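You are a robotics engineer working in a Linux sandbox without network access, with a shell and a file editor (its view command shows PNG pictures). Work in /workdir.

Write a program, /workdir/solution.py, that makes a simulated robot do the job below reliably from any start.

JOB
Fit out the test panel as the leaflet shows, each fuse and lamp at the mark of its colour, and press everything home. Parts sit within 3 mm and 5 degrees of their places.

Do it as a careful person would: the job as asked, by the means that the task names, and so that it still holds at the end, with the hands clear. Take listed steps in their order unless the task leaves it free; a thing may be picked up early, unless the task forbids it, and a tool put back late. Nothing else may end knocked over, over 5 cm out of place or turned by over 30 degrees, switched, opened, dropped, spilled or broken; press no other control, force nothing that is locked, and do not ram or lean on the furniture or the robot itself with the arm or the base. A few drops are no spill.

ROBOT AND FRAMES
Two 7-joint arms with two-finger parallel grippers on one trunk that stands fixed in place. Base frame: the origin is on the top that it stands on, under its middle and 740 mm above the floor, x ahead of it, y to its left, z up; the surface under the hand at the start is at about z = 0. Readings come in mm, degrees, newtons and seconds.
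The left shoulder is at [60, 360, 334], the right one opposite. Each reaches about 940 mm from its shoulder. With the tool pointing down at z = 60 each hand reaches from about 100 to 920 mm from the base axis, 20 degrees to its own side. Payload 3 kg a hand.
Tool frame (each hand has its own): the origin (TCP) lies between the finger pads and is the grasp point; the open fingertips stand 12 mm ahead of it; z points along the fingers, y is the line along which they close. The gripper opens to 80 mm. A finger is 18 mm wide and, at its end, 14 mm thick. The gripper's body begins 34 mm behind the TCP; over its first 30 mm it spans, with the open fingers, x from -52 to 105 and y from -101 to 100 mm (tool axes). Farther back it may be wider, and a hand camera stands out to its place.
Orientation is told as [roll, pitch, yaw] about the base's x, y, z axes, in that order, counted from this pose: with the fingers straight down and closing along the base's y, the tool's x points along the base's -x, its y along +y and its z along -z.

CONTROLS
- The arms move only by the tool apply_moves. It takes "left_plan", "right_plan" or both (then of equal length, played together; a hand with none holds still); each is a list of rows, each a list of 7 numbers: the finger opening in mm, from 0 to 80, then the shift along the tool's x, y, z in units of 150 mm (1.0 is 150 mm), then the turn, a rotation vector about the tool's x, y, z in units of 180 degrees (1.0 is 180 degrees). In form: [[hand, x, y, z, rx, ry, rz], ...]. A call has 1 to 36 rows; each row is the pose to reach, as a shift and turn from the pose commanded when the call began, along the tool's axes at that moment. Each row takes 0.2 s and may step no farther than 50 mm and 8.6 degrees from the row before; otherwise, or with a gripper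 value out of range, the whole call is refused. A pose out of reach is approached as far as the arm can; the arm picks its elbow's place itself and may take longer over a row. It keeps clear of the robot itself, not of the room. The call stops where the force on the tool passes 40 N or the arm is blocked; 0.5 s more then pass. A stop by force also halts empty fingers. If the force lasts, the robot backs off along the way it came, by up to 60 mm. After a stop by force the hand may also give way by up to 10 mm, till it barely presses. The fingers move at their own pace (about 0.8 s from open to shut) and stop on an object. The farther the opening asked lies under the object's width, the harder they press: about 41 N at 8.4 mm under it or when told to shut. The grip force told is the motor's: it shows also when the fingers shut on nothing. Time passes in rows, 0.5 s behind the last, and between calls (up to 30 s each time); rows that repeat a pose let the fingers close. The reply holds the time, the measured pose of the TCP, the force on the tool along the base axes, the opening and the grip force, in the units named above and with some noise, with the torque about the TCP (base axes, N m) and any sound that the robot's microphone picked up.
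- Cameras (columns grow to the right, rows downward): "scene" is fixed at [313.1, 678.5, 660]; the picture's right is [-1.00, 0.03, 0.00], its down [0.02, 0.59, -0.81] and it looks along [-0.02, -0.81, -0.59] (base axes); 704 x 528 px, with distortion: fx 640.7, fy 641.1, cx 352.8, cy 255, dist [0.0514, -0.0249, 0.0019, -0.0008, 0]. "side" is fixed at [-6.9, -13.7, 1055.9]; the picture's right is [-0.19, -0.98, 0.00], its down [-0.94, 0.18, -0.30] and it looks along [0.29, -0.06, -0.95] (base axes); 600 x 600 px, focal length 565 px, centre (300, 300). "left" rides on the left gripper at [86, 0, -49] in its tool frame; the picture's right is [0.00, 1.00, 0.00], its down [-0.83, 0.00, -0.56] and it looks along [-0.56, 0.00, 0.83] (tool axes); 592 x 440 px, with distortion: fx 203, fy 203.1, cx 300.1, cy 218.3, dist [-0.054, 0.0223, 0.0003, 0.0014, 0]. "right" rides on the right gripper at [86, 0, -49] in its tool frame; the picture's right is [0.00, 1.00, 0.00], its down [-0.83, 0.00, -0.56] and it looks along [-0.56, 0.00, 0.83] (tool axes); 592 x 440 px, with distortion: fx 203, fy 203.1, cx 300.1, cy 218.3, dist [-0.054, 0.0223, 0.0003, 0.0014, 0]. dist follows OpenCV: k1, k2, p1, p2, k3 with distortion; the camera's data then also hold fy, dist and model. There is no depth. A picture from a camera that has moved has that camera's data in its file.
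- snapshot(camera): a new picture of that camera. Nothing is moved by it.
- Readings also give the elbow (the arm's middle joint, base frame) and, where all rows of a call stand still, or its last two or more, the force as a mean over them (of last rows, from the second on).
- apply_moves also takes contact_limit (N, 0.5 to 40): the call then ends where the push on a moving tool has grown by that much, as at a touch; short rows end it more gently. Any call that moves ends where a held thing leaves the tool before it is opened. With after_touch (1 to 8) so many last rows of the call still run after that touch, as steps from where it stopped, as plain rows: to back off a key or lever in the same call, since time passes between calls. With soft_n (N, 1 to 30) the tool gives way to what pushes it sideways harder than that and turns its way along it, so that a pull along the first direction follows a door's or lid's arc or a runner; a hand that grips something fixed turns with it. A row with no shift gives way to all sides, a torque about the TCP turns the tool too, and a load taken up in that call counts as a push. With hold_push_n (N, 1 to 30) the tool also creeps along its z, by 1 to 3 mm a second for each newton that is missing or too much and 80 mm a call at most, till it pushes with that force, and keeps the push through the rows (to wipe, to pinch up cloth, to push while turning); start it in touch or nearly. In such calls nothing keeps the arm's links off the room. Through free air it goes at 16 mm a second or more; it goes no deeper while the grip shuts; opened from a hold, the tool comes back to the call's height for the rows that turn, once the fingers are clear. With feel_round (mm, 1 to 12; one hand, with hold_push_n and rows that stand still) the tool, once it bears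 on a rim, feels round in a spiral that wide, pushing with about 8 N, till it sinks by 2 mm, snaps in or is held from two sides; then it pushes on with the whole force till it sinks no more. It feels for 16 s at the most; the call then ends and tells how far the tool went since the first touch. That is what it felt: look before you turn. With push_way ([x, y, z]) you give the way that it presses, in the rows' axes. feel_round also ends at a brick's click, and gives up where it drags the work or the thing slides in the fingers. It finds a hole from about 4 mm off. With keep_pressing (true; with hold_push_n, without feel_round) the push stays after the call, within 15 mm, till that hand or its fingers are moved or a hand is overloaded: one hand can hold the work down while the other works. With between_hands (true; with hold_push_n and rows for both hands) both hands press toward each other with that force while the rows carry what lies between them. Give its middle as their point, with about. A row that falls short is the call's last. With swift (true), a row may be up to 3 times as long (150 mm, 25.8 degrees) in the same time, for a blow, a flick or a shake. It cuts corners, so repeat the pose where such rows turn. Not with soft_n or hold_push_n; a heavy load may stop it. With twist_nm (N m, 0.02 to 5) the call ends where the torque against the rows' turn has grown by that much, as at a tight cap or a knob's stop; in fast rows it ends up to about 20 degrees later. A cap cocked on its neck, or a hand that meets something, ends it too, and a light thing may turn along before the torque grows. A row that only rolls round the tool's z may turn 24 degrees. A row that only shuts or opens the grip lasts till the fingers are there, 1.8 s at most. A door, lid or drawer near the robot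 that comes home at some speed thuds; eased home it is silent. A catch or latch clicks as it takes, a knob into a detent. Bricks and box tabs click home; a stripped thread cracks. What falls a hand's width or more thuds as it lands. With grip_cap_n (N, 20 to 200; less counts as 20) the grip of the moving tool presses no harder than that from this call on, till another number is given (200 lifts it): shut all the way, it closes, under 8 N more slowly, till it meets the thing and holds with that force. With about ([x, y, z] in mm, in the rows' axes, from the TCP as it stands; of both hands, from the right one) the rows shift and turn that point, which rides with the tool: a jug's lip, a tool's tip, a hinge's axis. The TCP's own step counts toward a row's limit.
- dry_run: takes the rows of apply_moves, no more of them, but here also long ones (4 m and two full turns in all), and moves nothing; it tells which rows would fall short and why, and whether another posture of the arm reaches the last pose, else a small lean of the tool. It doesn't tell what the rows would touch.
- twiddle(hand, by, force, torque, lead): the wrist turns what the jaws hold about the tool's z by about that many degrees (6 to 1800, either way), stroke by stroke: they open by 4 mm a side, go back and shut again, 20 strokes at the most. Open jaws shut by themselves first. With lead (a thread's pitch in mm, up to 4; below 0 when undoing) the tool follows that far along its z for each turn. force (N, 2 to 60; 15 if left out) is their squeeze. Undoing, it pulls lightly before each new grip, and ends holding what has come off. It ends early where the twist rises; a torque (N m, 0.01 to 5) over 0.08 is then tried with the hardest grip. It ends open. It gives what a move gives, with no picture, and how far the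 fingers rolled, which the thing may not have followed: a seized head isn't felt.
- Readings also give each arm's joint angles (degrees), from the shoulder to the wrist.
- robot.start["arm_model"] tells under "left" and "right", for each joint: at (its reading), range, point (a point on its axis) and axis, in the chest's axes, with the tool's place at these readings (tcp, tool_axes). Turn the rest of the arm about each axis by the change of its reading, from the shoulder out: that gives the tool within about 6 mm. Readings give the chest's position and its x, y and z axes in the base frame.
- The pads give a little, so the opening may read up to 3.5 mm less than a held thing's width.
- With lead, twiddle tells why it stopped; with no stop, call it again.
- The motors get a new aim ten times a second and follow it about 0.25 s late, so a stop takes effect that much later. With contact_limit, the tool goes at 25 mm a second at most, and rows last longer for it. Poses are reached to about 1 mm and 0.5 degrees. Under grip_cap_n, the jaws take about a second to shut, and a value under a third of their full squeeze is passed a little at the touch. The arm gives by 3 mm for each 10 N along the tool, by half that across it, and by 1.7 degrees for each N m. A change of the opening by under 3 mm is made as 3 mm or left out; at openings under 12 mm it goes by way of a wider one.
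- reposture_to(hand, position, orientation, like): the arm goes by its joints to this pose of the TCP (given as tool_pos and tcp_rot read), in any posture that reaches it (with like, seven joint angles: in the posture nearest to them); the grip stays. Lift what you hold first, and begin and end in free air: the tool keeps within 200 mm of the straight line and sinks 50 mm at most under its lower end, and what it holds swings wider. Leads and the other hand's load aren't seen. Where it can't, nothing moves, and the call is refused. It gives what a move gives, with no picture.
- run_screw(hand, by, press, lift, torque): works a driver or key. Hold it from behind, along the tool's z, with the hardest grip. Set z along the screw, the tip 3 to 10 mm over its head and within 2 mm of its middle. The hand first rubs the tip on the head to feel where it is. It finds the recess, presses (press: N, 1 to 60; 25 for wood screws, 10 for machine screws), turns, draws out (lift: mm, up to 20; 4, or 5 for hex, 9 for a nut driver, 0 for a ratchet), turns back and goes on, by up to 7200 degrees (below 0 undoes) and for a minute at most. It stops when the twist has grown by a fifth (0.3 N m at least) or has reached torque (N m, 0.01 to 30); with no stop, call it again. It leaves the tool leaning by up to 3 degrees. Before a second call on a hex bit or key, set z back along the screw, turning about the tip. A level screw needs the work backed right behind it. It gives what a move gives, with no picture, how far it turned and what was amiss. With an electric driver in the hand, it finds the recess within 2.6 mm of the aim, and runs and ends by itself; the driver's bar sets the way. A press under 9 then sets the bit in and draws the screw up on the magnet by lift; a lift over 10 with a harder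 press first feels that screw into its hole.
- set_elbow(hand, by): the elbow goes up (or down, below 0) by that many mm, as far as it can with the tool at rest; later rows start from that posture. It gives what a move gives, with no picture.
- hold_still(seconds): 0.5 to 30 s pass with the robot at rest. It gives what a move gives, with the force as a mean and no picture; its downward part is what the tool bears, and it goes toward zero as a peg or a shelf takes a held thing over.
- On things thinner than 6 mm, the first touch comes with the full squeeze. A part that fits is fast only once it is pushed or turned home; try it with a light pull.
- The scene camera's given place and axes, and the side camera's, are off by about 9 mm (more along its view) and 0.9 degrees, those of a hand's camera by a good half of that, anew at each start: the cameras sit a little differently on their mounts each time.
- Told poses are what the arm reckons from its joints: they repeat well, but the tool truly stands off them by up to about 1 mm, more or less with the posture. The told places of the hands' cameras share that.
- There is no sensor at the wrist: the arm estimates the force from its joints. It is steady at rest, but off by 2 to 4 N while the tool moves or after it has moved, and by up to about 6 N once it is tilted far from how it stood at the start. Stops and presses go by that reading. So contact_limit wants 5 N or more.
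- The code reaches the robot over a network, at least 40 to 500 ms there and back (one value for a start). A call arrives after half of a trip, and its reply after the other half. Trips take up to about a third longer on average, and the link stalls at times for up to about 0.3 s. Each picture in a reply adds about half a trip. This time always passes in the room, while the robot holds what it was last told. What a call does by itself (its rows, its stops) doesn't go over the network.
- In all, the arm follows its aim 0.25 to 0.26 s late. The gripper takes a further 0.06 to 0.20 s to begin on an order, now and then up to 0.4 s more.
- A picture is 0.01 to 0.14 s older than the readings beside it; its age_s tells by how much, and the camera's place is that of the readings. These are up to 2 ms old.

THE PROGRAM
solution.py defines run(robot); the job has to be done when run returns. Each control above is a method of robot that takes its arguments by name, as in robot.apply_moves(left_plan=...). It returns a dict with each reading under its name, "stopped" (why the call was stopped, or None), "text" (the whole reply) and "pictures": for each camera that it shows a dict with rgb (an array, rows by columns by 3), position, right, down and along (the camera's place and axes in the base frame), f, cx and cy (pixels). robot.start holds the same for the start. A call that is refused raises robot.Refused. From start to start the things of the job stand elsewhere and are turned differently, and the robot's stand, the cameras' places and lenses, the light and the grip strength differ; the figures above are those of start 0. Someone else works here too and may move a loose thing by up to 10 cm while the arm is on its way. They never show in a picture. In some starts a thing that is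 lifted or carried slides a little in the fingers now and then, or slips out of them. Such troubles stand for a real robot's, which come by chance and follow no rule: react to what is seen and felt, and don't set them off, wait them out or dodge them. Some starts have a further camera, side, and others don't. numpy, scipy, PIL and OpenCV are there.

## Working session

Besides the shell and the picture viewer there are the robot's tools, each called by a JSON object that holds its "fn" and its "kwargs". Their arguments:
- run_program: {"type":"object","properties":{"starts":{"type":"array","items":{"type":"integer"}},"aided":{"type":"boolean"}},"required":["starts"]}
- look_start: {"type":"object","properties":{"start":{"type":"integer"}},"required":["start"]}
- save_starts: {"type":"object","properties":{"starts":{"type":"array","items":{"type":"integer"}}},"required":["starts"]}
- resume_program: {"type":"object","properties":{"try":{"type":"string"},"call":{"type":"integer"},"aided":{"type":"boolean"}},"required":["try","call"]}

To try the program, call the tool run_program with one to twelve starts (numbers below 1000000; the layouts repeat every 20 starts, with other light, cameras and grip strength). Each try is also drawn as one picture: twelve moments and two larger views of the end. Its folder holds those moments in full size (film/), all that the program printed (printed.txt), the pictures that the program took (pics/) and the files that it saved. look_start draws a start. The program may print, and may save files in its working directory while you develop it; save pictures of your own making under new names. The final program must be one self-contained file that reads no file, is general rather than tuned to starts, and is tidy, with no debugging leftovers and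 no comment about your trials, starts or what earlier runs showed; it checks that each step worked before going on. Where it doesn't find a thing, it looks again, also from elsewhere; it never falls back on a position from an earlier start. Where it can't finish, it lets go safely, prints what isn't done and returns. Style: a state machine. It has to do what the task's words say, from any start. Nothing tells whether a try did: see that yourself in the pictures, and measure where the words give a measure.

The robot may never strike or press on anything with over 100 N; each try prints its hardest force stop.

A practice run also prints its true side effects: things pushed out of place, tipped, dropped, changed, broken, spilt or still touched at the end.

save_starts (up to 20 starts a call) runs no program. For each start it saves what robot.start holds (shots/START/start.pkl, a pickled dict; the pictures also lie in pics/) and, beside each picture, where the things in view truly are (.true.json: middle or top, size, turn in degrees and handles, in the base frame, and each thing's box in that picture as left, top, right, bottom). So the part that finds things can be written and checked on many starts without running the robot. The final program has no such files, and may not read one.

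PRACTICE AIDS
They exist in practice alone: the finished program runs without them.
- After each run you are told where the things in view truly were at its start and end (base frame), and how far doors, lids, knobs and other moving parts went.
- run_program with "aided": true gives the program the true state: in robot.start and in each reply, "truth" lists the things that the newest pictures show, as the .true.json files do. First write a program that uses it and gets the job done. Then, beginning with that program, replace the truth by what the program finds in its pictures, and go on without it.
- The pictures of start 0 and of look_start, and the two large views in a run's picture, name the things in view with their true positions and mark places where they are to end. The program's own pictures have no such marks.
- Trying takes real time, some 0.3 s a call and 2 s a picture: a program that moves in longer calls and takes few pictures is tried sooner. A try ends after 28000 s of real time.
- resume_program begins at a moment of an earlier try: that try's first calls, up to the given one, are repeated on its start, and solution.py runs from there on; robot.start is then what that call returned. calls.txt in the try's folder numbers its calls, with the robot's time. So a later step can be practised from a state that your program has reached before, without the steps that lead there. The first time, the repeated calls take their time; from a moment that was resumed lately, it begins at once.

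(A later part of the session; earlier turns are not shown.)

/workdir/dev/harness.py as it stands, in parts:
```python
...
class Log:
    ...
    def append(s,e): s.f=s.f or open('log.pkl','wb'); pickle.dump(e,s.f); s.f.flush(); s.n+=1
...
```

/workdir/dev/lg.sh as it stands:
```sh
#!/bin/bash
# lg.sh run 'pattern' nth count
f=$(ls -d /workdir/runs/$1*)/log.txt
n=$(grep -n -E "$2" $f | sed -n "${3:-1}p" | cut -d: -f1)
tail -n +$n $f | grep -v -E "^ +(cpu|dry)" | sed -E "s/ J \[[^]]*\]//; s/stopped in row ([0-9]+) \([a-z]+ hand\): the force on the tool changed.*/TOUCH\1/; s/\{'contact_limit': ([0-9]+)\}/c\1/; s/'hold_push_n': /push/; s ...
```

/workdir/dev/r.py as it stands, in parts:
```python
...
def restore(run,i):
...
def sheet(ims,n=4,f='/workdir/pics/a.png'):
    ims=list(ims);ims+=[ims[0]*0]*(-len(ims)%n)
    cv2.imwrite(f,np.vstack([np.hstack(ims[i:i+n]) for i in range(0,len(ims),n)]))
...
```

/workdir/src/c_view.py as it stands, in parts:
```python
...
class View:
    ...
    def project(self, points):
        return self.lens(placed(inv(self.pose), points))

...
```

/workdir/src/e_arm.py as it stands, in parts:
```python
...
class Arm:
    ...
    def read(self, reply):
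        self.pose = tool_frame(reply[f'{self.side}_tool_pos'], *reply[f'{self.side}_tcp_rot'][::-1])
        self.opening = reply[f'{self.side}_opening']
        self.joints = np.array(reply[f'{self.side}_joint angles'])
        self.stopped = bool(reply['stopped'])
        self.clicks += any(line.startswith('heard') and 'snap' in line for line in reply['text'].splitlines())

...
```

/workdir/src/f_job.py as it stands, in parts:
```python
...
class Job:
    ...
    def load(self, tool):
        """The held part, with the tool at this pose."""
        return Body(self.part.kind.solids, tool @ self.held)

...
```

{"fn": "run_program", "kwargs": {"starts": [31,33,36,40,41,42,43,44,45,46]}}

```text
start 31: the program ran to its end; ended at 582 s after 397 calls; force stops 0; side effects: none; picture: runs/025_start31/film.png
truly, at the start (base frame, mm): big can capacitor middle [325.0, -355.0, 47.0], turned -90.0 degrees; small can capacitor middle [325.0, -435.0, 41.0], turned -90.0 degrees; red fuse middle [280.0, 159.0, 24.0], turned -90.0 degrees; yellow fuse middle [280.0, 94.0, 24.0], turned -90.0 degrees; blue fuse middle [280.0, 224.0, 24.0], turned -90.0 degrees; porcelain fuse cover middle [400.0, 225.0, 33.0], turned -90.0 degrees; porcelain fuse cover middle [400.0, 160.0, 33.0], turned -90.0 degrees; porcelain fuse cover middle [400.0, 95.0, 33.0], turned -90.0 degrees; red pilot lamp middle [205.0, 95.0, 31.0], turned -90.0 degrees; yellow pilot lamp middle [205.0, 225.0, 31.0], turned -90.0 degrees; blue pilot lamp middle [205.0, 160.0, 31.0], turned -90.0 degrees; mushroom knob middle [410.0, -395.0, 25.0], turned -90.0 degrees; plug-in relay middle [235.0, -355.0, 40.0], turned -90.0 degrees; plug-in relay middle [235.0, -435.0, 40.0],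 turned -90.0 degrees; test panel leaflet middle [595.0, -120.0, 133.0], turned -90.0 degrees; panel parts board middle [325.0, -120.0, 13.0], turned -90.0 degrees
truly, at the end (base frame, mm): big can capacitor middle [338.0, -179.0, 71.0], turned -90.0 degrees; small can capacitor middle [338.0, -242.0, 65.0], turned -90.0 degrees; red fuse middle [241.0, 2.0, 56.0], turned -90.0 degrees; yellow fuse middle [241.0, -56.0, 56.0], turned -90.0 degrees; blue fuse middle [241.0, -114.0, 56.0], turned -90.0 degrees; porcelain fuse cover middle [241.0, -56.0, 57.0], turned -90.0 degrees; porcelain fuse cover middle [240.0, -114.0, 57.0], turned -90.0 degrees; porcelain fuse cover middle [241.0, 2.0, 57.0], turned -90.0 degrees; red pilot lamp middle [339.0, 2.0, 56.0], turned -90.0 degrees; yellow pilot lamp middle [339.0, -56.0, 56.0], turned -90.0 degrees; blue pilot lamp middle [338.0, -114.0, 56.0], turned -89.0 degrees; mushroom knob middle [278.0, -210.0, 59.0], turned -90.0 degrees; plug-in relay middle [218.0, -242.0, 65.0], turned -90.0 degrees; plug-in relay middle [218.0, -178.0, 65.0], turned -90.0 degrees; test panel middle [280.0, -120.0, 36.0], turned -90.0 degrees; panel parts board middle [325.0, -120.0, 13.0], turned -90.0 degrees
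All parts are fitted and pressed home.
yellow fuse: PA+=

start 33: the program ran to its end; ended at 551 s after 393 calls; force stops 0; side effects: none; picture: runs/025_start33/film.png
truly, at the start (base frame, mm): big can capacitor middle [325.0, -355.0, 47.0], turned -90.0 degrees; small can capacitor middle [325.0, -435.0, 41.0], turned -90.0 degrees; red fuse middle [280.0, 159.0, 24.0], turned -90.0 degrees; yellow fuse middle [280.0, 94.0, 24.0], turned -90.0 degrees; blue fuse middle [280.0, 224.0, 24.0], turned -90.0 degrees; porcelain fuse cover middle [400.0, 225.0, 33.0], turned -90.0 degrees; porcelain fuse cover middle [400.0, 160.0, 33.0], turned -90.0 degrees; porcelain fuse cover middle [400.0, 95.0, 33.0], turned -90.0 degrees; red pilot lamp middle [205.0, 95.0, 31.0], turned -90.0 degrees; yellow pilot lamp middle [205.0, 225.0, 31.0], turned -90.0 degrees; blue pilot lamp middle [205.0, 160.0, 31.0], turned -90.0 degrees; mushroom knob middle [410.0, -395.0, 25.0], turned -90.0 degrees; plug-in relay middle [235.0, -355.0, 40.0], turned -90.0 degrees; plug-in relay middle [235.0, -435.0, 40.0], turned -90.0 degrees; test panel leaflet middle [595.0, -120.0, 133.0], turned -90.0 degrees; panel parts board middle [325.0, -120.0, 13.0], turned -90.0 degrees
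truly, at the end (base frame, mm): big can capacitor middle [338.0, -178.0, 71.0], turned -91.0 degrees; small can capacitor middle [338.0, -242.0, 65.0], turned -90.0 degrees; red fuse middle [241.0, 2.0, 56.0], turned -90.0 degrees; yellow fuse middle [240.0, -56.0, 56.0], turned -90.0 degrees; blue fuse middle [240.0, -114.0, 56.0], turned -90.0 degrees; porcelain fuse cover middle [241.0, -56.0, 57.0], turned -90.0 degrees; porcelain fuse cover middle [240.0, -114.0, 57.0], turned -90.0 degrees; porcelain fuse cover middle [241.0, 2.0, 57.0], turned -90.0 degrees; red pilot lamp middle [339.0, 2.0, 56.0], turned -90.0 degrees; yellow pilot lamp middle [339.0, -56.0, 56.0], turned -74.0 degrees; blue pilot lamp middle [338.0, -114.0, 56.0], turned -72.0 degrees; mushroom knob middle [278.0, -210.0, 59.0], turned -90.0 degrees; plug-in relay middle [218.0, -242.0, 65.0], turned -90.0 degrees; plug-in relay middle [218.0, -178.0, 65.0], turned -90.0 degrees; towel middle [123.0, 600.0, 20.0], its own corners [[53.0, 643.0, 1.0], [10.0, 548.0, 16.0], [268.0, 559.0, 1.0], [219.0, 689.0, 1.0]], 28% lying open; test panel middle [280.0, -120.0, 36.0], turned -90.0 degrees
All parts are fitted and pressed home.
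yellow lamp: PA+=

start 36: the program ran to its end; ended at 549 s after 394 calls; force stops 0; side effects: none; picture: runs/025_start36/film.png
truly, at the start (base frame, mm): big can capacitor middle [325.0, -355.0, 47.0], turned -90.0 degrees; small can capacitor middle [325.0, -435.0, 41.0], turned -90.0 degrees; red fuse middle [280.0, 159.0, 24.0], turned -90.0 degrees; yellow fuse middle [280.0, 94.0, 24.0], turned -90.0 degrees; blue fuse middle [280.0, 224.0, 24.0], turned -90.0 degrees; porcelain fuse cover middle [400.0, 225.0, 33.0], turned -90.0 degrees; porcelain fuse cover middle [400.0, 160.0, 33.0], turned -90.0 degrees; porcelain fuse cover middle [400.0, 95.0, 33.0], turned -90.0 degrees; red pilot lamp middle [205.0, 95.0, 31.0], turned -90.0 degrees; yellow pilot lamp middle [205.0, 225.0, 31.0], turned -90.0 degrees; blue pilot lamp middle [205.0, 160.0, 31.0], turned -90.0 degrees; mushroom knob middle [410.0, -395.0, 25.0], turned -90.0 degrees; plug-in relay middle [235.0, -355.0, 40.0], turned -90.0 degrees; plug-in relay middle [235.0, -435.0, 40.0], turned -90.0 degrees; test panel leaflet middle [595.0, -120.0, 133.0], turned -90.0 degrees; panel parts board middle [325.0, -120.0, 13.0], turned -90.0 degrees
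truly, at the end (base frame, mm): big can capacitor middle [338.0, -178.0, 71.0], turned -90.0 degrees; small can capacitor middle [338.0, -242.0, 65.0], turned -90.0 degrees; red fuse middle [241.0, 2.0, 56.0], turned -90.0 degrees; yellow fuse middle [241.0, -56.0, 56.0], turned -90.0 degrees; blue fuse middle [241.0, -114.0, 56.0], turned -90.0 degrees; porcelain fuse cover middle [240.0, -56.0, 57.0], turned -90.0 degrees; porcelain fuse cover middle [240.0, -114.0, 57.0], turned -90.0 degrees; porcelain fuse cover middle [240.0, 2.0, 57.0], turned -90.0 degrees; red pilot lamp middle [338.0, 2.0, 56.0], turned -90.0 degrees; yellow pilot lamp middle [338.0, -56.0, 56.0], turned -111.0 degrees; blue pilot lamp middle [338.0, -114.0, 56.0], turned -90.0 degrees; mushroom knob middle [278.0, -210.0, 59.0], turned -90.0 degrees; plug-in relay middle [218.0, -242.0, 65.0], turned -90.0 degrees; plug-in relay middle [218.0, -178.0, 65.0], turned -90.0 degrees; towel middle [123.0, 600.0, 20.0], its own corners [[53.0, 643.0, 1.0], [10.0, 548.0, 16.0], [268.0, 559.0, 1.0], [219.0, 689.0, 1.0]], 28% lying open; test panel middle [280.0, -120.0, 36.0], turned -90.0 degrees
All parts are fitted and pressed home.

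start 40: the program ran to its end; ended at 583 s after 402 calls; force stops 0; side effects: none; picture: runs/025_start40/film.png
truly, at the start (base frame, mm): big can capacitor middle [325.0, -355.0, 47.0], turned -90.0 degrees; small can capacitor middle [325.0, -435.0, 41.0], turned -90.0 degrees; red fuse middle [280.0, 159.0, 24.0], turned -90.0 degrees; yellow fuse middle [280.0, 94.0, 24.0], turned -90.0 degrees; blue fuse middle [280.0, 224.0, 24.0], turned -90.0 degrees; porcelain fuse cover middle [400.0, 225.0, 33.0], turned -90.0 degrees; porcelain fuse cover middle [400.0, 160.0, 33.0], turned -90.0 degrees; porcelain fuse cover middle [400.0, 95.0, 33.0], turned -90.0 degrees; red pilot lamp middle [205.0, 95.0, 31.0], turned -90.0 degrees; yellow pilot lamp middle [205.0, 225.0, 31.0], turned -90.0 degrees; blue pilot lamp middle [205.0, 160.0, 31.0], turned -90.0 degrees; mushroom knob middle [410.0, -395.0, 25.0], turned -90.0 degrees; plug-in relay middle [235.0, -355.0, 40.0], turned -90.0 degrees; plug-in relay middle [235.0, -435.0, 40.0], turned -90.0 degrees; test panel leaflet middle [599.0, -98.0, 133.0], turned -91.0 degrees; test panel middle [280.0, -120.0, 36.0], turned -90.0 degrees
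truly, at the end (base frame, mm): big can capacitor middle [338.0, -178.0, 71.0], turned -90.0 degrees; small can capacitor middle [338.0, -242.0, 65.0], turned -90.0 degrees; red fuse middle [241.0, 2.0, 56.0], turned -90.0 degrees; yellow fuse middle [241.0, -56.0, 56.0], turned -90.0 degrees; blue fuse middle [241.0, -114.0, 56.0], turned -90.0 degrees; porcelain fuse cover middle [240.0, 2.0, 57.0], turned -90.0 degrees; porcelain fuse cover middle [240.0, -114.0, 57.0], turned -90.0 degrees; porcelain fuse cover middle [240.0, -56.0, 57.0], turned -90.0 degrees; red pilot lamp middle [338.0, 2.0, 56.0], turned -91.0 degrees; yellow pilot lamp middle [338.0, -56.0, 56.0], turned -93.0 degrees; blue pilot lamp middle [338.0, -114.0, 56.0], turned -89.0 degrees; mushroom knob middle [278.0, -210.0, 59.0], turned -90.0 degrees; plug-in relay middle [218.0, -242.0, 65.0], turned -90.0 degrees; plug-in relay middle [218.0, -178.0, 65.0], turned -90.0 degrees; test panel middle [280.0, -120.0, 36.0], turned -90.0 degrees; panel parts board middle [325.0, -120.0, 13.0], turned -90.0 degrees
All parts are fitted and pressed home.
fuse cover: PA!PS+=

start 41: the program ran to its end; ended at 655 s after 387 calls; force stops 0; side effects: none; picture: runs/025_start41/film.png
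truly, at the start (base frame, mm): big can capacitor middle [325.0, -355.0, 47.0], turned -90.0 degrees; small can capacitor middle [325.0, -435.0, 41.0], turned -90.0 degrees; red fuse middle [280.0, 159.0, 24.0], turned -90.0 degrees; yellow fuse middle [280.0, 94.0, 24.0], turned -90.0 degrees; blue fuse middle [280.0, 224.0, 24.0], turned -90.0 degrees; porcelain fuse cover middle [400.0, 225.0, 33.0], turned -90.0 degrees; porcelain fuse cover middle [400.0, 160.0, 33.0], turned -90.0 degrees; porcelain fuse cover middle [400.0, 95.0, 33.0], turned -90.0 degrees; red pilot lamp middle [205.0, 95.0, 31.0], turned -90.0 degrees; yellow pilot lamp middle [205.0, 225.0, 31.0], turned -90.0 degrees; blue pilot lamp middle [205.0, 160.0, 31.0], turned -90.0 degrees; mushroom knob middle [410.0, -395.0, 25.0], turned -90.0 degrees; plug-in relay middle [235.0, -355.0, 40.0], turned -90.0 degrees; plug-in relay middle [235.0, -435.0, 40.0], turned -90.0 degrees; test panel leaflet middle [595.0, -129.0, 133.0], turned -90.0 degrees; panel parts board middle [325.0, -120.0, 13.0], turned -90.0 degrees
truly, at the end (base frame, mm): big can capacitor middle [338.0, -178.0, 71.0], turned -90.0 degrees; small can capacitor middle [338.0, -243.0, 65.0], turned -90.0 degrees; red fuse middle [241.0, 2.0, 56.0], turned -90.0 degrees; yellow fuse middle [241.0, -56.0, 56.0], turned -90.0 degrees; blue fuse middle [240.0, -114.0, 56.0], turned -90.0 degrees; porcelain fuse cover middle [240.0, -56.0, 57.0], turned -90.0 degrees; porcelain fuse cover middle [240.0, -114.0, 57.0], turned -90.0 degrees; porcelain fuse cover middle [240.0, 2.0, 57.0], turned -90.0 degrees; red pilot lamp middle [338.0, 2.0, 56.0], turned -90.0 degrees; yellow pilot lamp middle [338.0, -56.0, 56.0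], turned -91.0 degrees; blue pilot lamp middle [338.0, -114.0, 56.0], turned -91.0 degrees; mushroom knob middle [278.0, -210.0, 59.0], turned -91.0 degrees; plug-in relay middle [218.0, -242.0, 65.0], turned -90.0 degrees; plug-in relay middle [218.0, -179.0, 65.0], turned -90.0 degrees; towel middle [123.0, 600.0, 20.0], its own corners [[53.0, 642.0, 1.0], [11.0, 548.0, 16.0], [268.0, 559.0, 1.0], [219.0, 688.0, 1.0]], 28% lying open; test panel middle [280.0, -120.0, 36.0], turned -90.0 degrees
All parts are fitted and pressed home.

start 42: the program ran to its end; ended at 574 s after 400 calls; force stops 0; side effects: none; picture: runs/025_start42/film.png
truly, at the start (base frame, mm): big can capacitor middle [325.0, -355.0, 47.0], turned -90.0 degrees; small can capacitor middle [325.0, -435.0, 41.0], turned -90.0 degrees; red fuse middle [280.0, 159.0, 24.0], turned -90.0 degrees; yellow fuse middle [280.0, 94.0, 24.0], turned -90.0 degrees; blue fuse middle [280.0, 224.0, 24.0], turned -90.0 degrees; porcelain fuse cover middle [400.0, 225.0, 33.0], turned -90.0 degrees; porcelain fuse cover middle [400.0, 160.0, 33.0], turned -90.0 degrees; porcelain fuse cover middle [400.0, 95.0, 33.0], turned -90.0 degrees; red pilot lamp middle [205.0, 95.0, 31.0], turned -90.0 degrees; yellow pilot lamp middle [205.0, 225.0, 31.0], turned -90.0 degrees; blue pilot lamp middle [205.0, 160.0, 31.0], turned -90.0 degrees; mushroom knob middle [410.0, -395.0, 25.0], turned -90.0 degrees; plug-in relay middle [235.0, -355.0, 40.0], turned -90.0 degrees; plug-in relay middle [235.0, -435.0, 40.0], turned -90.0 degrees; test panel leaflet middle [599.0, -112.0, 133.0], turned -91.0 degrees; test panel middle [280.0, -120.0, 36.0], turned -90.0 degrees
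truly, at the end (base frame, mm): big can capacitor middle [338.0, -178.0, 71.0], turned -90.0 degrees; small can capacitor middle [338.0, -242.0, 65.0], turned -90.0 degrees; red fuse middle [241.0, 2.0, 56.0], turned -90.0 degrees; yellow fuse middle [241.0, -56.0, 56.0], turned -90.0 degrees; blue fuse middle [241.0, -114.0, 56.0], turned -90.0 degrees; porcelain fuse cover middle [240.0, -56.0, 57.0], turned -90.0 degrees; porcelain fuse cover middle [240.0, -114.0, 57.0], turned -90.0 degrees; porcelain fuse cover middle [240.0, 2.0, 57.0], turned -90.0 degrees; red pilot lamp middle [338.0, 2.0, 56.0], turned -89.0 degrees; yellow pilot lamp middle [338.0, -56.0, 56.0], turned -91.0 degrees; blue pilot lamp middle [338.0, -114.0, 56.0], turned -91.0 degrees; mushroom knob middle [278.0, -210.0, 59.0], turned -90.0 degrees; plug-in relay middle [218.0, -242.0, 65.0], turned -90.0 degrees; plug-in relay middle [218.0, -178.0, 65.0], turned -90.0 degrees; test panel middle [280.0, -120.0, 36.0], turned -90.0 degrees; panel parts board middle [325.0, -120.0, 13.0], turned -90.0 degrees
All parts are fitted and pressed home.

start 43: the program ran to its end; ended at 545 s after 388 calls; force stops 0; side effects: none; picture: runs/025_start43/film.png
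truly, at the start (base frame, mm): big can capacitor middle [325.0, -355.0, 47.0], turned -90.0 degrees; small can capacitor middle [325.0, -435.0, 41.0], turned -90.0 degrees; red fuse middle [280.0, 159.0, 24.0], turned -90.0 degrees; yellow fuse middle [280.0, 94.0, 24.0], turned -90.0 degrees; blue fuse middle [280.0, 224.0, 24.0], turned -90.0 degrees; porcelain fuse cover middle [400.0, 225.0, 33.0], turned -90.0 degrees; porcelain fuse cover middle [400.0, 160.0, 33.0], turned -90.0 degrees; porcelain fuse cover middle [400.0, 95.0, 33.0], turned -90.0 degrees; red pilot lamp middle [205.0, 95.0, 31.0], turned -90.0 degrees; yellow pilot lamp middle [205.0, 225.0, 31.0], turned -90.0 degrees; blue pilot lamp middle [205.0, 160.0, 31.0], turned -90.0 degrees; mushroom knob middle [410.0, -395.0, 25.0], turned -90.0 degrees; plug-in relay middle [235.0, -355.0, 40.0], turned -90.0 degrees; plug-in relay middle [235.0, -435.0, 40.0], turned -90.0 degrees; test panel leaflet middle [597.0, -8.0, 133.0], turned -91.0 degrees; panel parts board middle [325.0, -120.0, 13.0], turned -90.0 degrees
truly, at the end (base frame, mm): big can capacitor middle [338.0, -178.0, 71.0], turned -90.0 degrees; small can capacitor middle [338.0, -242.0, 65.0], turned -90.0 degrees; red fuse middle [241.0, 2.0, 56.0], turned -90.0 degrees; yellow fuse middle [241.0, -56.0, 56.0], turned -90.0 degrees; blue fuse middle [241.0, -114.0, 56.0], turned -90.0 degrees; porcelain fuse cover middle [240.0, -56.0, 57.0], turned -90.0 degrees; porcelain fuse cover middle [240.0, -114.0, 57.0], turned -90.0 degrees; porcelain fuse cover middle [240.0, 2.0, 57.0], turned -90.0 degrees; red pilot lamp middle [338.0, 2.0, 56.0], turned -90.0 degrees; yellow pilot lamp middle [338.0, -56.0, 56.0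], turned -89.0 degrees; blue pilot lamp middle [338.0, -114.0, 56.0], turned -89.0 degrees; mushroom knob middle [278.0, -210.0, 59.0], turned -90.0 degrees; plug-in relay middle [218.0, -242.0, 65.0], turned -90.0 degrees; plug-in relay middle [218.0, -178.0, 65.0], turned -90.0 degrees; towel middle [123.0, 600.0, 20.0], its own corners [[53.0, 642.0, 1.0], [11.0, 548.0, 16.0], [268.0, 559.0, 1.0], [219.0, 688.0, 1.0]], 28% lying open; test panel middle [280.0, -120.0, 36.0], turned -90.0 degrees
All parts are fitted and pressed home.

start 44: the program ran to its end; ended at 551 s after 395 calls; force stops 0; side effects: none; picture: runs/025_start44/film.png
truly, at the start (base frame, mm): big can capacitor middle [325.0, -355.0, 47.0], turned -90.0 degrees; small can capacitor middle [325.0, -435.0, 41.0], turned -90.0 degrees; red fuse middle [280.0, 159.0, 24.0], turned -90.0 degrees; yellow fuse middle [280.0, 94.0, 24.0], turned -90.0 degrees; blue fuse middle [280.0, 224.0, 24.0], turned -90.0 degrees; porcelain fuse cover middle [400.0, 225.0, 33.0], turned -90.0 degrees; porcelain fuse cover middle [400.0, 160.0, 33.0], turned -90.0 degrees; porcelain fuse cover middle [400.0, 95.0, 33.0], turned -90.0 degrees; red pilot lamp middle [205.0, 95.0, 31.0], turned -90.0 degrees; yellow pilot lamp middle [205.0, 225.0, 31.0], turned -90.0 degrees; blue pilot lamp middle [205.0, 160.0, 31.0], turned -90.0 degrees; mushroom knob middle [410.0, -395.0, 25.0], turned -90.0 degrees; plug-in relay middle [235.0, -355.0, 40.0], turned -90.0 degrees; plug-in relay middle [235.0, -435.0, 40.0], turned -90.0 degrees; test panel leaflet middle [601.0, -110.0, 133.0], turned -90.0 degrees; panel parts board middle [325.0, -120.0, 13.0], turned -90.0 degrees
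truly, at the end (base frame, mm): big can capacitor middle [338.0, -179.0, 71.0], turned -90.0 degrees; small can capacitor middle [338.0, -242.0, 65.0], turned -90.0 degrees; red fuse middle [241.0, 2.0, 56.0], turned -90.0 degrees; yellow fuse middle [241.0, -56.0, 56.0], turned -90.0 degrees; blue fuse middle [241.0, -114.0, 56.0], turned -90.0 degrees; porcelain fuse cover middle [240.0, -56.0, 57.0], turned -90.0 degrees; porcelain fuse cover middle [240.0, -114.0, 57.0], turned -90.0 degrees; porcelain fuse cover middle [240.0, 2.0, 57.0], turned -90.0 degrees; red pilot lamp middle [338.0, 2.0, 56.0], turned -91.0 degrees; yellow pilot lamp middle [338.0, -56.0, 56.0], turned -91.0 degrees; blue pilot lamp middle [338.0, -114.0, 56.0], turned -90.0 degrees; mushroom knob middle [278.0, -210.0, 59.0], turned -90.0 degrees; plug-in relay middle [218.0, -242.0, 65.0], turned -90.0 degrees; plug-in relay middle [218.0, -178.0, 65.0], turned -90.0 degrees; towel middle [123.0, 600.0, 20.0], its own corners [[53.0, 642.0, 1.0], [11.0, 548.0, 16.0], [268.0, 559.0, 1.0], [219.0, 688.0, 1.0]], 28% lying open; test panel middle [280.0, -120.0, 36.0], turned -90.0 degrees
All parts are fitted and pressed home.

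start 45: the program ran to its end; ended at 637 s after 385 calls; force stops 1, the hardest at 40 N; side effects: none; picture: runs/025_start45/film.png
truly, at the start (base frame, mm): big can capacitor middle [325.0, -355.0, 47.0], turned -90.0 degrees; small can capacitor middle [325.0, -435.0, 41.0], turned -90.0 degrees; red fuse middle [280.0, 159.0, 24.0], turned -90.0 degrees; yellow fuse middle [280.0, 94.0, 24.0], turned -90.0 degrees; blue fuse middle [280.0, 224.0, 24.0], turned -90.0 degrees; porcelain fuse cover middle [400.0, 225.0, 33.0], turned -90.0 degrees; porcelain fuse cover middle [400.0, 160.0, 33.0], turned -90.0 degrees; porcelain fuse cover middle [400.0, 95.0, 33.0], turned -90.0 degrees; red pilot lamp middle [205.0, 95.0, 31.0], turned -90.0 degrees; yellow pilot lamp middle [205.0, 225.0, 31.0], turned -90.0 degrees; blue pilot lamp middle [205.0, 160.0, 31.0], turned -90.0 degrees; mushroom knob middle [410.0, -395.0, 25.0], turned -90.0 degrees; plug-in relay middle [235.0, -355.0, 40.0], turned -90.0 degrees; plug-in relay middle [235.0, -435.0, 40.0], turned -90.0 degrees; test panel leaflet middle [596.0, -121.0, 133.0], turned -89.0 degrees; test panel middle [280.0, -120.0, 36.0], turned -90.0 degrees
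truly, at the end (base frame, mm): big can capacitor middle [338.0, -178.0, 71.0], turned -90.0 degrees; small can capacitor middle [338.0, -242.0, 65.0], turned -90.0 degrees; red fuse middle [241.0, 2.0, 56.0], turned -90.0 degrees; yellow fuse middle [241.0, -56.0, 56.0], turned -90.0 degrees; blue fuse middle [241.0, -114.0, 56.0], turned -90.0 degrees; porcelain fuse cover middle [240.0, 2.0, 57.0], turned -90.0 degrees; porcelain fuse cover middle [240.0, -114.0, 57.0], turned -90.0 degrees; porcelain fuse cover middle [240.0, -56.0, 57.0], turned -90.0 degrees; red pilot lamp middle [338.0, 2.0, 56.0], turned -90.0 degrees; yellow pilot lamp middle [338.0, -56.0, 56.0], turned -90.0 degrees; blue pilot lamp middle [338.0, -114.0, 56.0], turned -89.0 degrees; mushroom knob middle [278.0, -210.0, 59.0], turned -90.0 degrees; plug-in relay middle [218.0, -242.0, 65.0], turned -90.0 degrees; plug-in relay middle [218.0, -178.0, 65.0], turned -90.0 degrees; test panel middle [280.0, -120.0, 36.0], turned -90.0 degrees; panel parts board middle [325.0, -120.0, 13.0], turned -90.0 degrees
All parts are fitted and pressed home.

start 46: the program ran to its end; ended at 959 s after 564 calls; force stops 0; side effects: none; picture: runs/025_start46/film.png
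truly, at the start (base frame, mm): big can capacitor middle [325.0, -355.0, 47.0], turned -90.0 degrees; small can capacitor middle [325.0, -435.0, 41.0], turned -90.0 degrees; red fuse middle [280.0, 159.0, 24.0], turned -90.0 degrees; yellow fuse middle [280.0, 94.0, 24.0], turned -90.0 degrees; blue fuse middle [280.0, 224.0, 24.0], turned -90.0 degrees; porcelain fuse cover middle [400.0, 225.0, 33.0], turned -90.0 degrees; porcelain fuse cover middle [400.0, 160.0, 33.0], turned -90.0 degrees; porcelain fuse cover middle [400.0, 95.0, 33.0], turned -90.0 degrees; red pilot lamp middle [205.0, 95.0, 31.0], turned -90.0 degrees; yellow pilot lamp middle [205.0, 225.0, 31.0], turned -90.0 degrees; blue pilot lamp middle [205.0, 160.0, 31.0], turned -90.0 degrees; mushroom knob middle [410.0, -395.0, 25.0], turned -90.0 degrees; plug-in relay middle [235.0, -355.0, 40.0], turned -90.0 degrees; plug-in relay middle [235.0, -435.0, 40.0], turned -90.0 degrees; test panel leaflet middle [601.0, -144.0, 133.0], turned -89.0 degrees; panel parts board middle [325.0, -120.0, 13.0], turned -90.0 degrees
truly, at the end (base frame, mm): big can capacitor middle [338.0, -179.0, 71.0], turned -89.0 degrees; small can capacitor middle [338.0, -242.0, 65.0], turned -90.0 degrees; red fuse middle [241.0, 2.0, 56.0], turned -90.0 degrees; yellow fuse middle [241.0, -56.0, 56.0], turned -90.0 degrees; blue fuse middle [241.0, -114.0, 56.0], turned -90.0 degrees; porcelain fuse cover middle [240.0, 2.0, 57.0], turned -90.0 degrees; porcelain fuse cover middle [240.0, -114.0, 57.0], turned -90.0 degrees; porcelain fuse cover middle [240.0, -56.0, 57.0], turned -90.0 degrees; red pilot lamp middle [338.0, 2.0, 56.0], turned -90.0 degrees; yellow pilot lamp middle [338.0, -56.0, 56.0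], turned -91.0 degrees; blue pilot lamp middle [338.0, -114.0, 56.0], turned -89.0 degrees; mushroom knob middle [278.0, -210.0, 59.0], turned -90.0 degrees; plug-in relay middle [218.0, -242.0, 65.0], turned -90.0 degrees; plug-in relay middle [218.0, -178.0, 65.0], turned -90.0 degrees; towel middle [123.0, 600.0, 20.0], its own corners [[53.0, 643.0, 1.0], [10.0, 548.0, 16.0], [268.0, 559.0, 1.0], [219.0, 689.0, 1.0]], 28% lying open; test panel middle [280.0, -120.0, 36.0], turned -90.0 degrees
All parts are fitted and pressed home.
fuse cover: PAGLXPS(405,63,29 t90 h-94)PAGPAGPRA+DPARPRAGLCDR+=
```

```bash
cd /workdir && dev/lg.sh 025_start36 '## yellow lamp plan' 1 45; echo; dev/lg.sh 025_start33 '## blue lamp plan' 1 45
```

```text
## yellow lamp plan t 306.10
 route (205,224,42 t0 h-0) stage 0 dry 3 effort 208 ('left', 21, 35, ([206., 224., 45., -0., 30., 0.]), ([340., -56., 70., 0., 30., -0.]))
## yellow lamp approach t 306.10
 mv 213 l 11 [205.8 224.3 102.2] [-0.4 29.9 0. ] F [-1.4 -0.2 -0.1] w 34.80 
59: follow 1 (206,224,42 t0 h-0) off 0.83 score 0.87
## yellow lamp grasp t 309.80
 mv 215 l 2 [207.4 223.5 76.5] [-0.1 30.4 0.1] F [-1.2 -0.1 2. ] w 34.80 
 mv 216 l 8 c10 [206.8 224.3 44.4] [-0.1 30.4 0.1] F [-0.7 0.1 2.1] w 34.80 
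 mv 218 l 3 [206.6 224.4 44.4] [-0.3 29.9 0. ] F [-0.3 0.5 1.5] w 20.70 
 off_seat [311. -25.2 0. ] sup 0.89
 taken score 0.94
## yellow lamp lift t 315.10
 mv 219 l 6 c9 [206.3 224.4 62.4] [-0.1 30.3 0.1] F [-0.2 0.9 -1.1] w 20.70 
 mv 220 l 4 [206.5 224.5 127.7] [-0.1 30.3 0.1] F [-0.7 0.1 -0.9] w 20.70 
61: held True [-1.3 0. -33.8 0.1 0.4 -0.1]
## yellow lamp carry t 318.30
 mv 222 l 9 [338.8 -57.5 128. ] [-0.3 30. -0.1] F [-0.9 1.4 0.2] w 20.50 
## yellow lamp align t 321.10
62: held True [-1.4 -0.1 -33.9 0. 0.4 -0.1]
62: panel True [280.5 -120.6 35.6 0.2] seat [338.4 -56.4 36.6]
 mv 224 l 9 c8 [339.8 -55.2 89.9] [0.1 29.4 0.6] F [-0.7 0.3 2.6] w 20.50 
63: held True [-1.2 0.2 -33.4 0.3 0.1 -0.2]
63: panel True [280.7 -120.6 35.5 0.1] seat [338.6 -56.5 36.5]
 mv 226 l 2 c8 [339.2 -57.2 88.9] [-0.5 29.6 -0.2] F [-0.8 0.9 2.2] w 20.50 
## yellow lamp press t 325.50
 mv 227 l 10 c6 [339.7 -57.1 81.7] [-0.5 29.6 -0.2] F [-0.2 0.5 2. ] w 20.50 TOUCH6
 mv 228 l 14 {push20, s3} [339.7 -56.2 69.6] [-0.4 29.3 0.1] F [-1.7 2.2 17.9] w 20.50 heard: snap
 off_seat [0.3 -0.3 0.1] sup 0.12
 mv 229 l 6 {push5, s3} [339.7 -56.2 69.6] [-0.4 29.3 0.2] F [1.4 -0.9 5.7] w 20.50 
## yellow lamp release t 332.50
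 mv 230 l 3 [338.8 -55.7 68.3] [-0.4 29.3 0.2] F [0.2 0.3 1.4] w 28.50 
 mv 231 l 4 [338.5 -54.9 103.7] [-0.4 29.3 0.2] F [0.2 0.1 -0.5] w 28.50 
## yellow lamp verify t 335.20
64: panel True [280.6 -120.8 35.5 0.1] seat [338.5 -56.7 36.5]
 off_seat [0.1 0.3 1.2] sup 1
## yellow lamp next_part t 335.20
## red lamp plan t 335.20
 route (205,95,42 t0 h0) stage 0 dry 3 effort 180 ('left', 21, 35, ([206., 94., 45., -15., 15., -0.]), ([339., 1., 70., -15., 15., -0.]))
## red lamp approach t 335.20
 mv 236 l 7 [206.3 95.2 104.3] [0. 15.1 -15.2] F [0. -0.6 0.7] w 34.60 
65: follow 1 (206,94,42 t0 h0) off 0.87 score 0.79
## red lamp grasp t 338.20
 mv 238 l 2 [206.8 94.9 76.3] [0. 15.1 -15.3] F [-0.8 -0.4 1.6] w 34.60 
 mv 239 l 8 c10 [206.5 94.6 45.3] [0. 15.1 -15.2] F [-1.3 -0.3 1.6] w 34.60 
 mv 241 l 3 [206.4 94.6 45.2] [0. 15.1 -15.2] F [-1.3 -0.2 1.6] w 20.30 

## blue lamp plan t 275.90
 route (204,160,42 t0 h-0) stage 0 dry 3 effort 207 ('left', 21, 35, ([205., 160., 45., -0., 25., -0.]), ([339., -114., 70., -0., 25., 0.]))
## blue lamp approach t 275.90
 mv 188 l 5 [205.1 159.8 103.8] [-0.5 25. -0.3] F [0.2 -0.1 -0.2] w 35.10 
54: follow 1 (205,160,42 t0 h-0) off 0.93 score 0.81
## blue lamp grasp t 278.50
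 mv 190 l 2 [205.6 160.9 76.5] [0.2 25.1 0. ] F [0.7 1.4 0.9] w 35.10 
 mv 191 l 8 c10 [205.9 160.1 45. ] [0.2 25.1 0. ] F [3.6 1.6 1.8] w 35.10 
 mv 193 l 3 [205.9 160.1 45. ] [0.2 25.1 0. ] F [3.6 1.5 1.8] w 20.70 
 off_seat [304.2 -24.7 0. ] sup 0.87
 taken score 0.92
## blue lamp lift t 283.90
 mv 194 l 6 c9 [205.8 160.3 63. ] [0.3 25.1 0. ] F [1.9 1.6 0.2] w 20.70 
 mv 195 l 4 [205.7 160.9 137.1] [0.2 25.1 0. ] F [0.8 -0.2 -1.1] w 20.70 
56: held True [-1. -0. -34.8 0. 0. -0.1]
## blue lamp carry t 287.10
 mv 197 l 9 [338.7 -113.7 139.6] [0.1 25.1 -0.1] F [3.1 1.3 0.4] w 20.40 
## blue lamp align t 289.90
57: held True [-1. -0.3 -35.6 -0. 0.1 -0. ]
57: panel True [279.4 -119.8 35.3 0. ] seat [337.4 -113.8 36.3]
 mv 199 l 11 c8 [337.9 -113.2 90.6] [0.2 25.1 -0.1] F [2.6 1. 0.7] w 20.40 
58: held True [-1.1 -0.1 -36. 0. 0.1 -0.1]
58: panel True [279.5 -119.8 35.3 0. ] seat [337.5 -113.8 36.3]
 mv 201 l 2 c8 [338. -113.2 90.7] [0.2 25.1 -0.1] F [2.6 1. 0.7] w 20.40 
## blue lamp press t 294.80
 mv 202 l 9 c6 [338.8 -113.8 70.7] [0.2 25.1 -0.1] F [0.9 1. 1.7] w 20.40 
 mv 203 l 14 {push20, s3} [339.1 -113.7 69.5] [-0.1 25.2 0.2] F [-0.2 2. 19.1] w 20.40 heard: snap
 off_seat [0.6 -2.9 0.3] sup 0.22
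 mv 204 l 6 {push5, s3} [339.1 -113.7 69.4] [0.1 25.2 0.3] F [2. -0.3 4.3] w 20.40 
## blue lamp release t 302.40
 mv 205 l 3 [339. -113.8 69.4] [0.2 25.2 0.4] F [1.5 1.8 0.3] w 28.50 
 mv 206 l 4 [338.6 -112.4 102.7] [0.2 25.2 0.4] F [2.4 -1.5 0.1] w 28.50 
## blue lamp verify t 306
59: panel True [279.5 -119.8 35.3 -0. ] seat [337.5 -113.8 36.3]
 off_seat [0.1 0.7 1.7] sup 1
## blue lamp next_part t 306
## yellow lamp plan t 306
 route (204,224,41 t7 h0~) stage 0 dry 3 effort 209 ('left', 21, 35, ([206., 224., 45., -15., 27., -1.]), ([338., -56., 70., -15., 20., 0.]))
## yellow lamp approach t 306
 mv 211 l 11 [205.8 224.3 100.5] [-0.2 26.6 -15.4] F [1.4 0.8 0.5] w 35.50 
 mv 213 l 2 [197.6 195.4 76.7] [-0.1 26.6 -15.4] F [1.8 1.4 1.3] w 35.50 
 mv 215 l 3 [213.5 253.1 76.6] [-0.2 26.6 -15.4] F [1.4 -0.4 -0.7] w 35.50 
62: follow 3 (205,225,42 t0 h0) off 1 score 0.92
## yellow lamp plan t 312.90
 route (205,225,42 t0 h0) stage 0 dry 3 effort 211 ('left', 21, 35, ([206., 225., 45., 0., 30., -0.]), ([339., -56., 70., -0., 30., 0.]))
```

{"fn": "run_program", "kwargs": {"starts": [33,36], "aided": true}}

```text
start 33: the program ran to its end; ended at 543 s after 385 calls; force stops 0; side effects: none; picture: runs/026_start33/film.png
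truly, at the start (base frame, mm): big can capacitor middle [325.0, -355.0, 47.0], turned -90.0 degrees; small can capacitor middle [325.0, -435.0, 41.0], turned -90.0 degrees; red fuse middle [280.0, 159.0, 24.0], turned -90.0 degrees; yellow fuse middle [280.0, 94.0, 24.0], turned -90.0 degrees; blue fuse middle [280.0, 224.0, 24.0], turned -90.0 degrees; porcelain fuse cover middle [400.0, 225.0, 33.0], turned -90.0 degrees; porcelain fuse cover middle [400.0, 160.0, 33.0], turned -90.0 degrees; porcelain fuse cover middle [400.0, 95.0, 33.0], turned -90.0 degrees; red pilot lamp middle [205.0, 95.0, 31.0], turned -90.0 degrees; yellow pilot lamp middle [205.0, 225.0, 31.0], turned -90.0 degrees; blue pilot lamp middle [205.0, 160.0, 31.0], turned -90.0 degrees; mushroom knob middle [410.0, -395.0, 25.0], turned -90.0 degrees; plug-in relay middle [235.0, -355.0, 40.0], turned -90.0 degrees; plug-in relay middle [235.0, -435.0, 40.0], turned -90.0 degrees; test panel leaflet middle [595.0, -120.0, 133.0], turned -90.0 degrees; panel parts board middle [325.0, -120.0, 13.0], turned -90.0 degrees
truly, at the end (base frame, mm): big can capacitor middle [338.0, -178.0, 71.0], turned -91.0 degrees; small can capacitor middle [338.0, -242.0, 65.0], turned -90.0 degrees; red fuse middle [241.0, 2.0, 56.0], turned -90.0 degrees; yellow fuse middle [241.0, -56.0, 56.0], turned -90.0 degrees; blue fuse middle [241.0, -114.0, 56.0], turned -90.0 degrees; porcelain fuse cover middle [240.0, -56.0, 57.0], turned -90.0 degrees; porcelain fuse cover middle [240.0, -114.0, 57.0], turned -90.0 degrees; porcelain fuse cover middle [240.0, 2.0, 57.0], turned -89.0 degrees; red pilot lamp middle [338.0, 2.0, 56.0], turned -90.0 degrees; yellow pilot lamp middle [338.0, -56.0, 56.0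], turned -90.0 degrees; blue pilot lamp middle [338.0, -114.0, 56.0], turned -89.0 degrees; mushroom knob middle [278.0, -210.0, 59.0], turned -90.0 degrees; plug-in relay middle [218.0, -242.0, 65.0], turned -90.0 degrees; plug-in relay middle [219.0, -178.0, 65.0], turned -90.0 degrees; towel middle [123.0, 600.0, 20.0], its own corners [[53.0, 643.0, 1.0], [10.0, 548.0, 16.0], [268.0, 559.0, 1.0], [219.0, 689.0, 1.0]], 28% lying open; test panel middle [280.0, -120.0, 36.0], turned -90.0 degrees
All parts are fitted and pressed home.

start 36: the program ran to its end; ended at 557 s after 396 calls; force stops 0; side effects: none; picture: runs/026_start36/film.png
truly, at the start (base frame, mm): big can capacitor middle [325.0, -355.0, 47.0], turned -90.0 degrees; small can capacitor middle [325.0, -435.0, 41.0], turned -90.0 degrees; red fuse middle [280.0, 159.0, 24.0], turned -90.0 degrees; yellow fuse middle [280.0, 94.0, 24.0], turned -90.0 degrees; blue fuse middle [280.0, 224.0, 24.0], turned -90.0 degrees; porcelain fuse cover middle [400.0, 225.0, 33.0], turned -90.0 degrees; porcelain fuse cover middle [400.0, 160.0, 33.0], turned -90.0 degrees; porcelain fuse cover middle [400.0, 95.0, 33.0], turned -90.0 degrees; red pilot lamp middle [205.0, 95.0, 31.0], turned -90.0 degrees; yellow pilot lamp middle [205.0, 225.0, 31.0], turned -90.0 degrees; blue pilot lamp middle [205.0, 160.0, 31.0], turned -90.0 degrees; mushroom knob middle [410.0, -395.0, 25.0], turned -90.0 degrees; plug-in relay middle [235.0, -355.0, 40.0], turned -90.0 degrees; plug-in relay middle [235.0, -435.0, 40.0], turned -90.0 degrees; test panel leaflet middle [595.0, -120.0, 133.0], turned -90.0 degrees; panel parts board middle [325.0, -120.0, 13.0], turned -90.0 degrees
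truly, at the end (base frame, mm): big can capacitor middle [338.0, -178.0, 71.0], turned -90.0 degrees; small can capacitor middle [338.0, -242.0, 65.0], turned -89.0 degrees; red fuse middle [241.0, 2.0, 56.0], turned -90.0 degrees; yellow fuse middle [240.0, -56.0, 56.0], turned -90.0 degrees; blue fuse middle [241.0, -114.0, 56.0], turned -90.0 degrees; porcelain fuse cover middle [240.0, -56.0, 57.0], turned -90.0 degrees; porcelain fuse cover middle [240.0, -114.0, 57.0], turned -90.0 degrees; porcelain fuse cover middle [241.0, 2.0, 57.0], turned -90.0 degrees; red pilot lamp middle [339.0, 2.0, 56.0], turned -90.0 degrees; yellow pilot lamp middle [338.0, -56.0, 56.0], turned -89.0 degrees; blue pilot lamp middle [338.0, -114.0, 56.0], turned -90.0 degrees; mushroom knob middle [278.0, -210.0, 59.0], turned -90.0 degrees; plug-in relay middle [219.0, -242.0, 65.0], turned -90.0 degrees; plug-in relay middle [218.0, -178.0, 65.0], turned -90.0 degrees; towel middle [123.0, 600.0, 20.0], its own corners [[53.0, 643.0, 1.0], [10.0, 548.0, 16.0], [268.0, 559.0, 1.0], [219.0, 689.0, 1.0]], 28% lying open; test panel middle [280.0, -120.0, 36.0], turned -90.0 degrees
All parts are fitted and pressed home.
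```

```bash
cd /workdir && cat > dev/z11.py <<'EOF'
exec(open('/workdir/dev/r.py').read())
ims=[]
for run,i in (('025_start36',61),('025_start36',62),('025_start36',64)):
    j,v=restore(run,i); b=j.load(v.tool) if j.held is not None else j.part.body
    u=v.project(b.points); c=(u.min(0)+u.max(0))/2; r=np.ptp(u,axis=0).max()/2+20; sc=400/(2*r)
    ims.append(cv2.warpAffine(v.raw[...,::-1].copy(),np.array([[-sc,0,200+sc*c[0]],[0,-sc,200+sc*c[1]]]),(400,400),flags=cv2.INTER_CUBIC))
sheet(ims,3)
EOF
python dev/z11.py; ls pics | head -30; ls runs/025_start36 runs/025_start36/film
```

```text
a.png
all_scene0.png
all_scene1.png
all_side0.png
all_side1.png
b.png
e1_L0.png
e1_L1.png
e1_L2.png
e1_L3.png
e1_L4.png
e1_L5.png
e1_L6.png
e1_L7.png
e1_L8.png
e1_R0.png
e1_R1.png
e1_R2.png
e1_R3.png
e1_R4.png
e1_R5.png
e1_R6.png
e1_R7.png
leaf_a.png
leaf_b.png
runs/025_start36:
calls.txt
film
film.png
log.pkl
log.txt
pics
printed.txt
solution.py

runs/025_start36/film:
00_0s.png
01_28s.png
02_53s.png
03_88s.png
04_114s.png
05_144s.png
06_183s.png
07_231s.png
08_288s.png
09_359s.png
10_446s.png
11_549s.png
```

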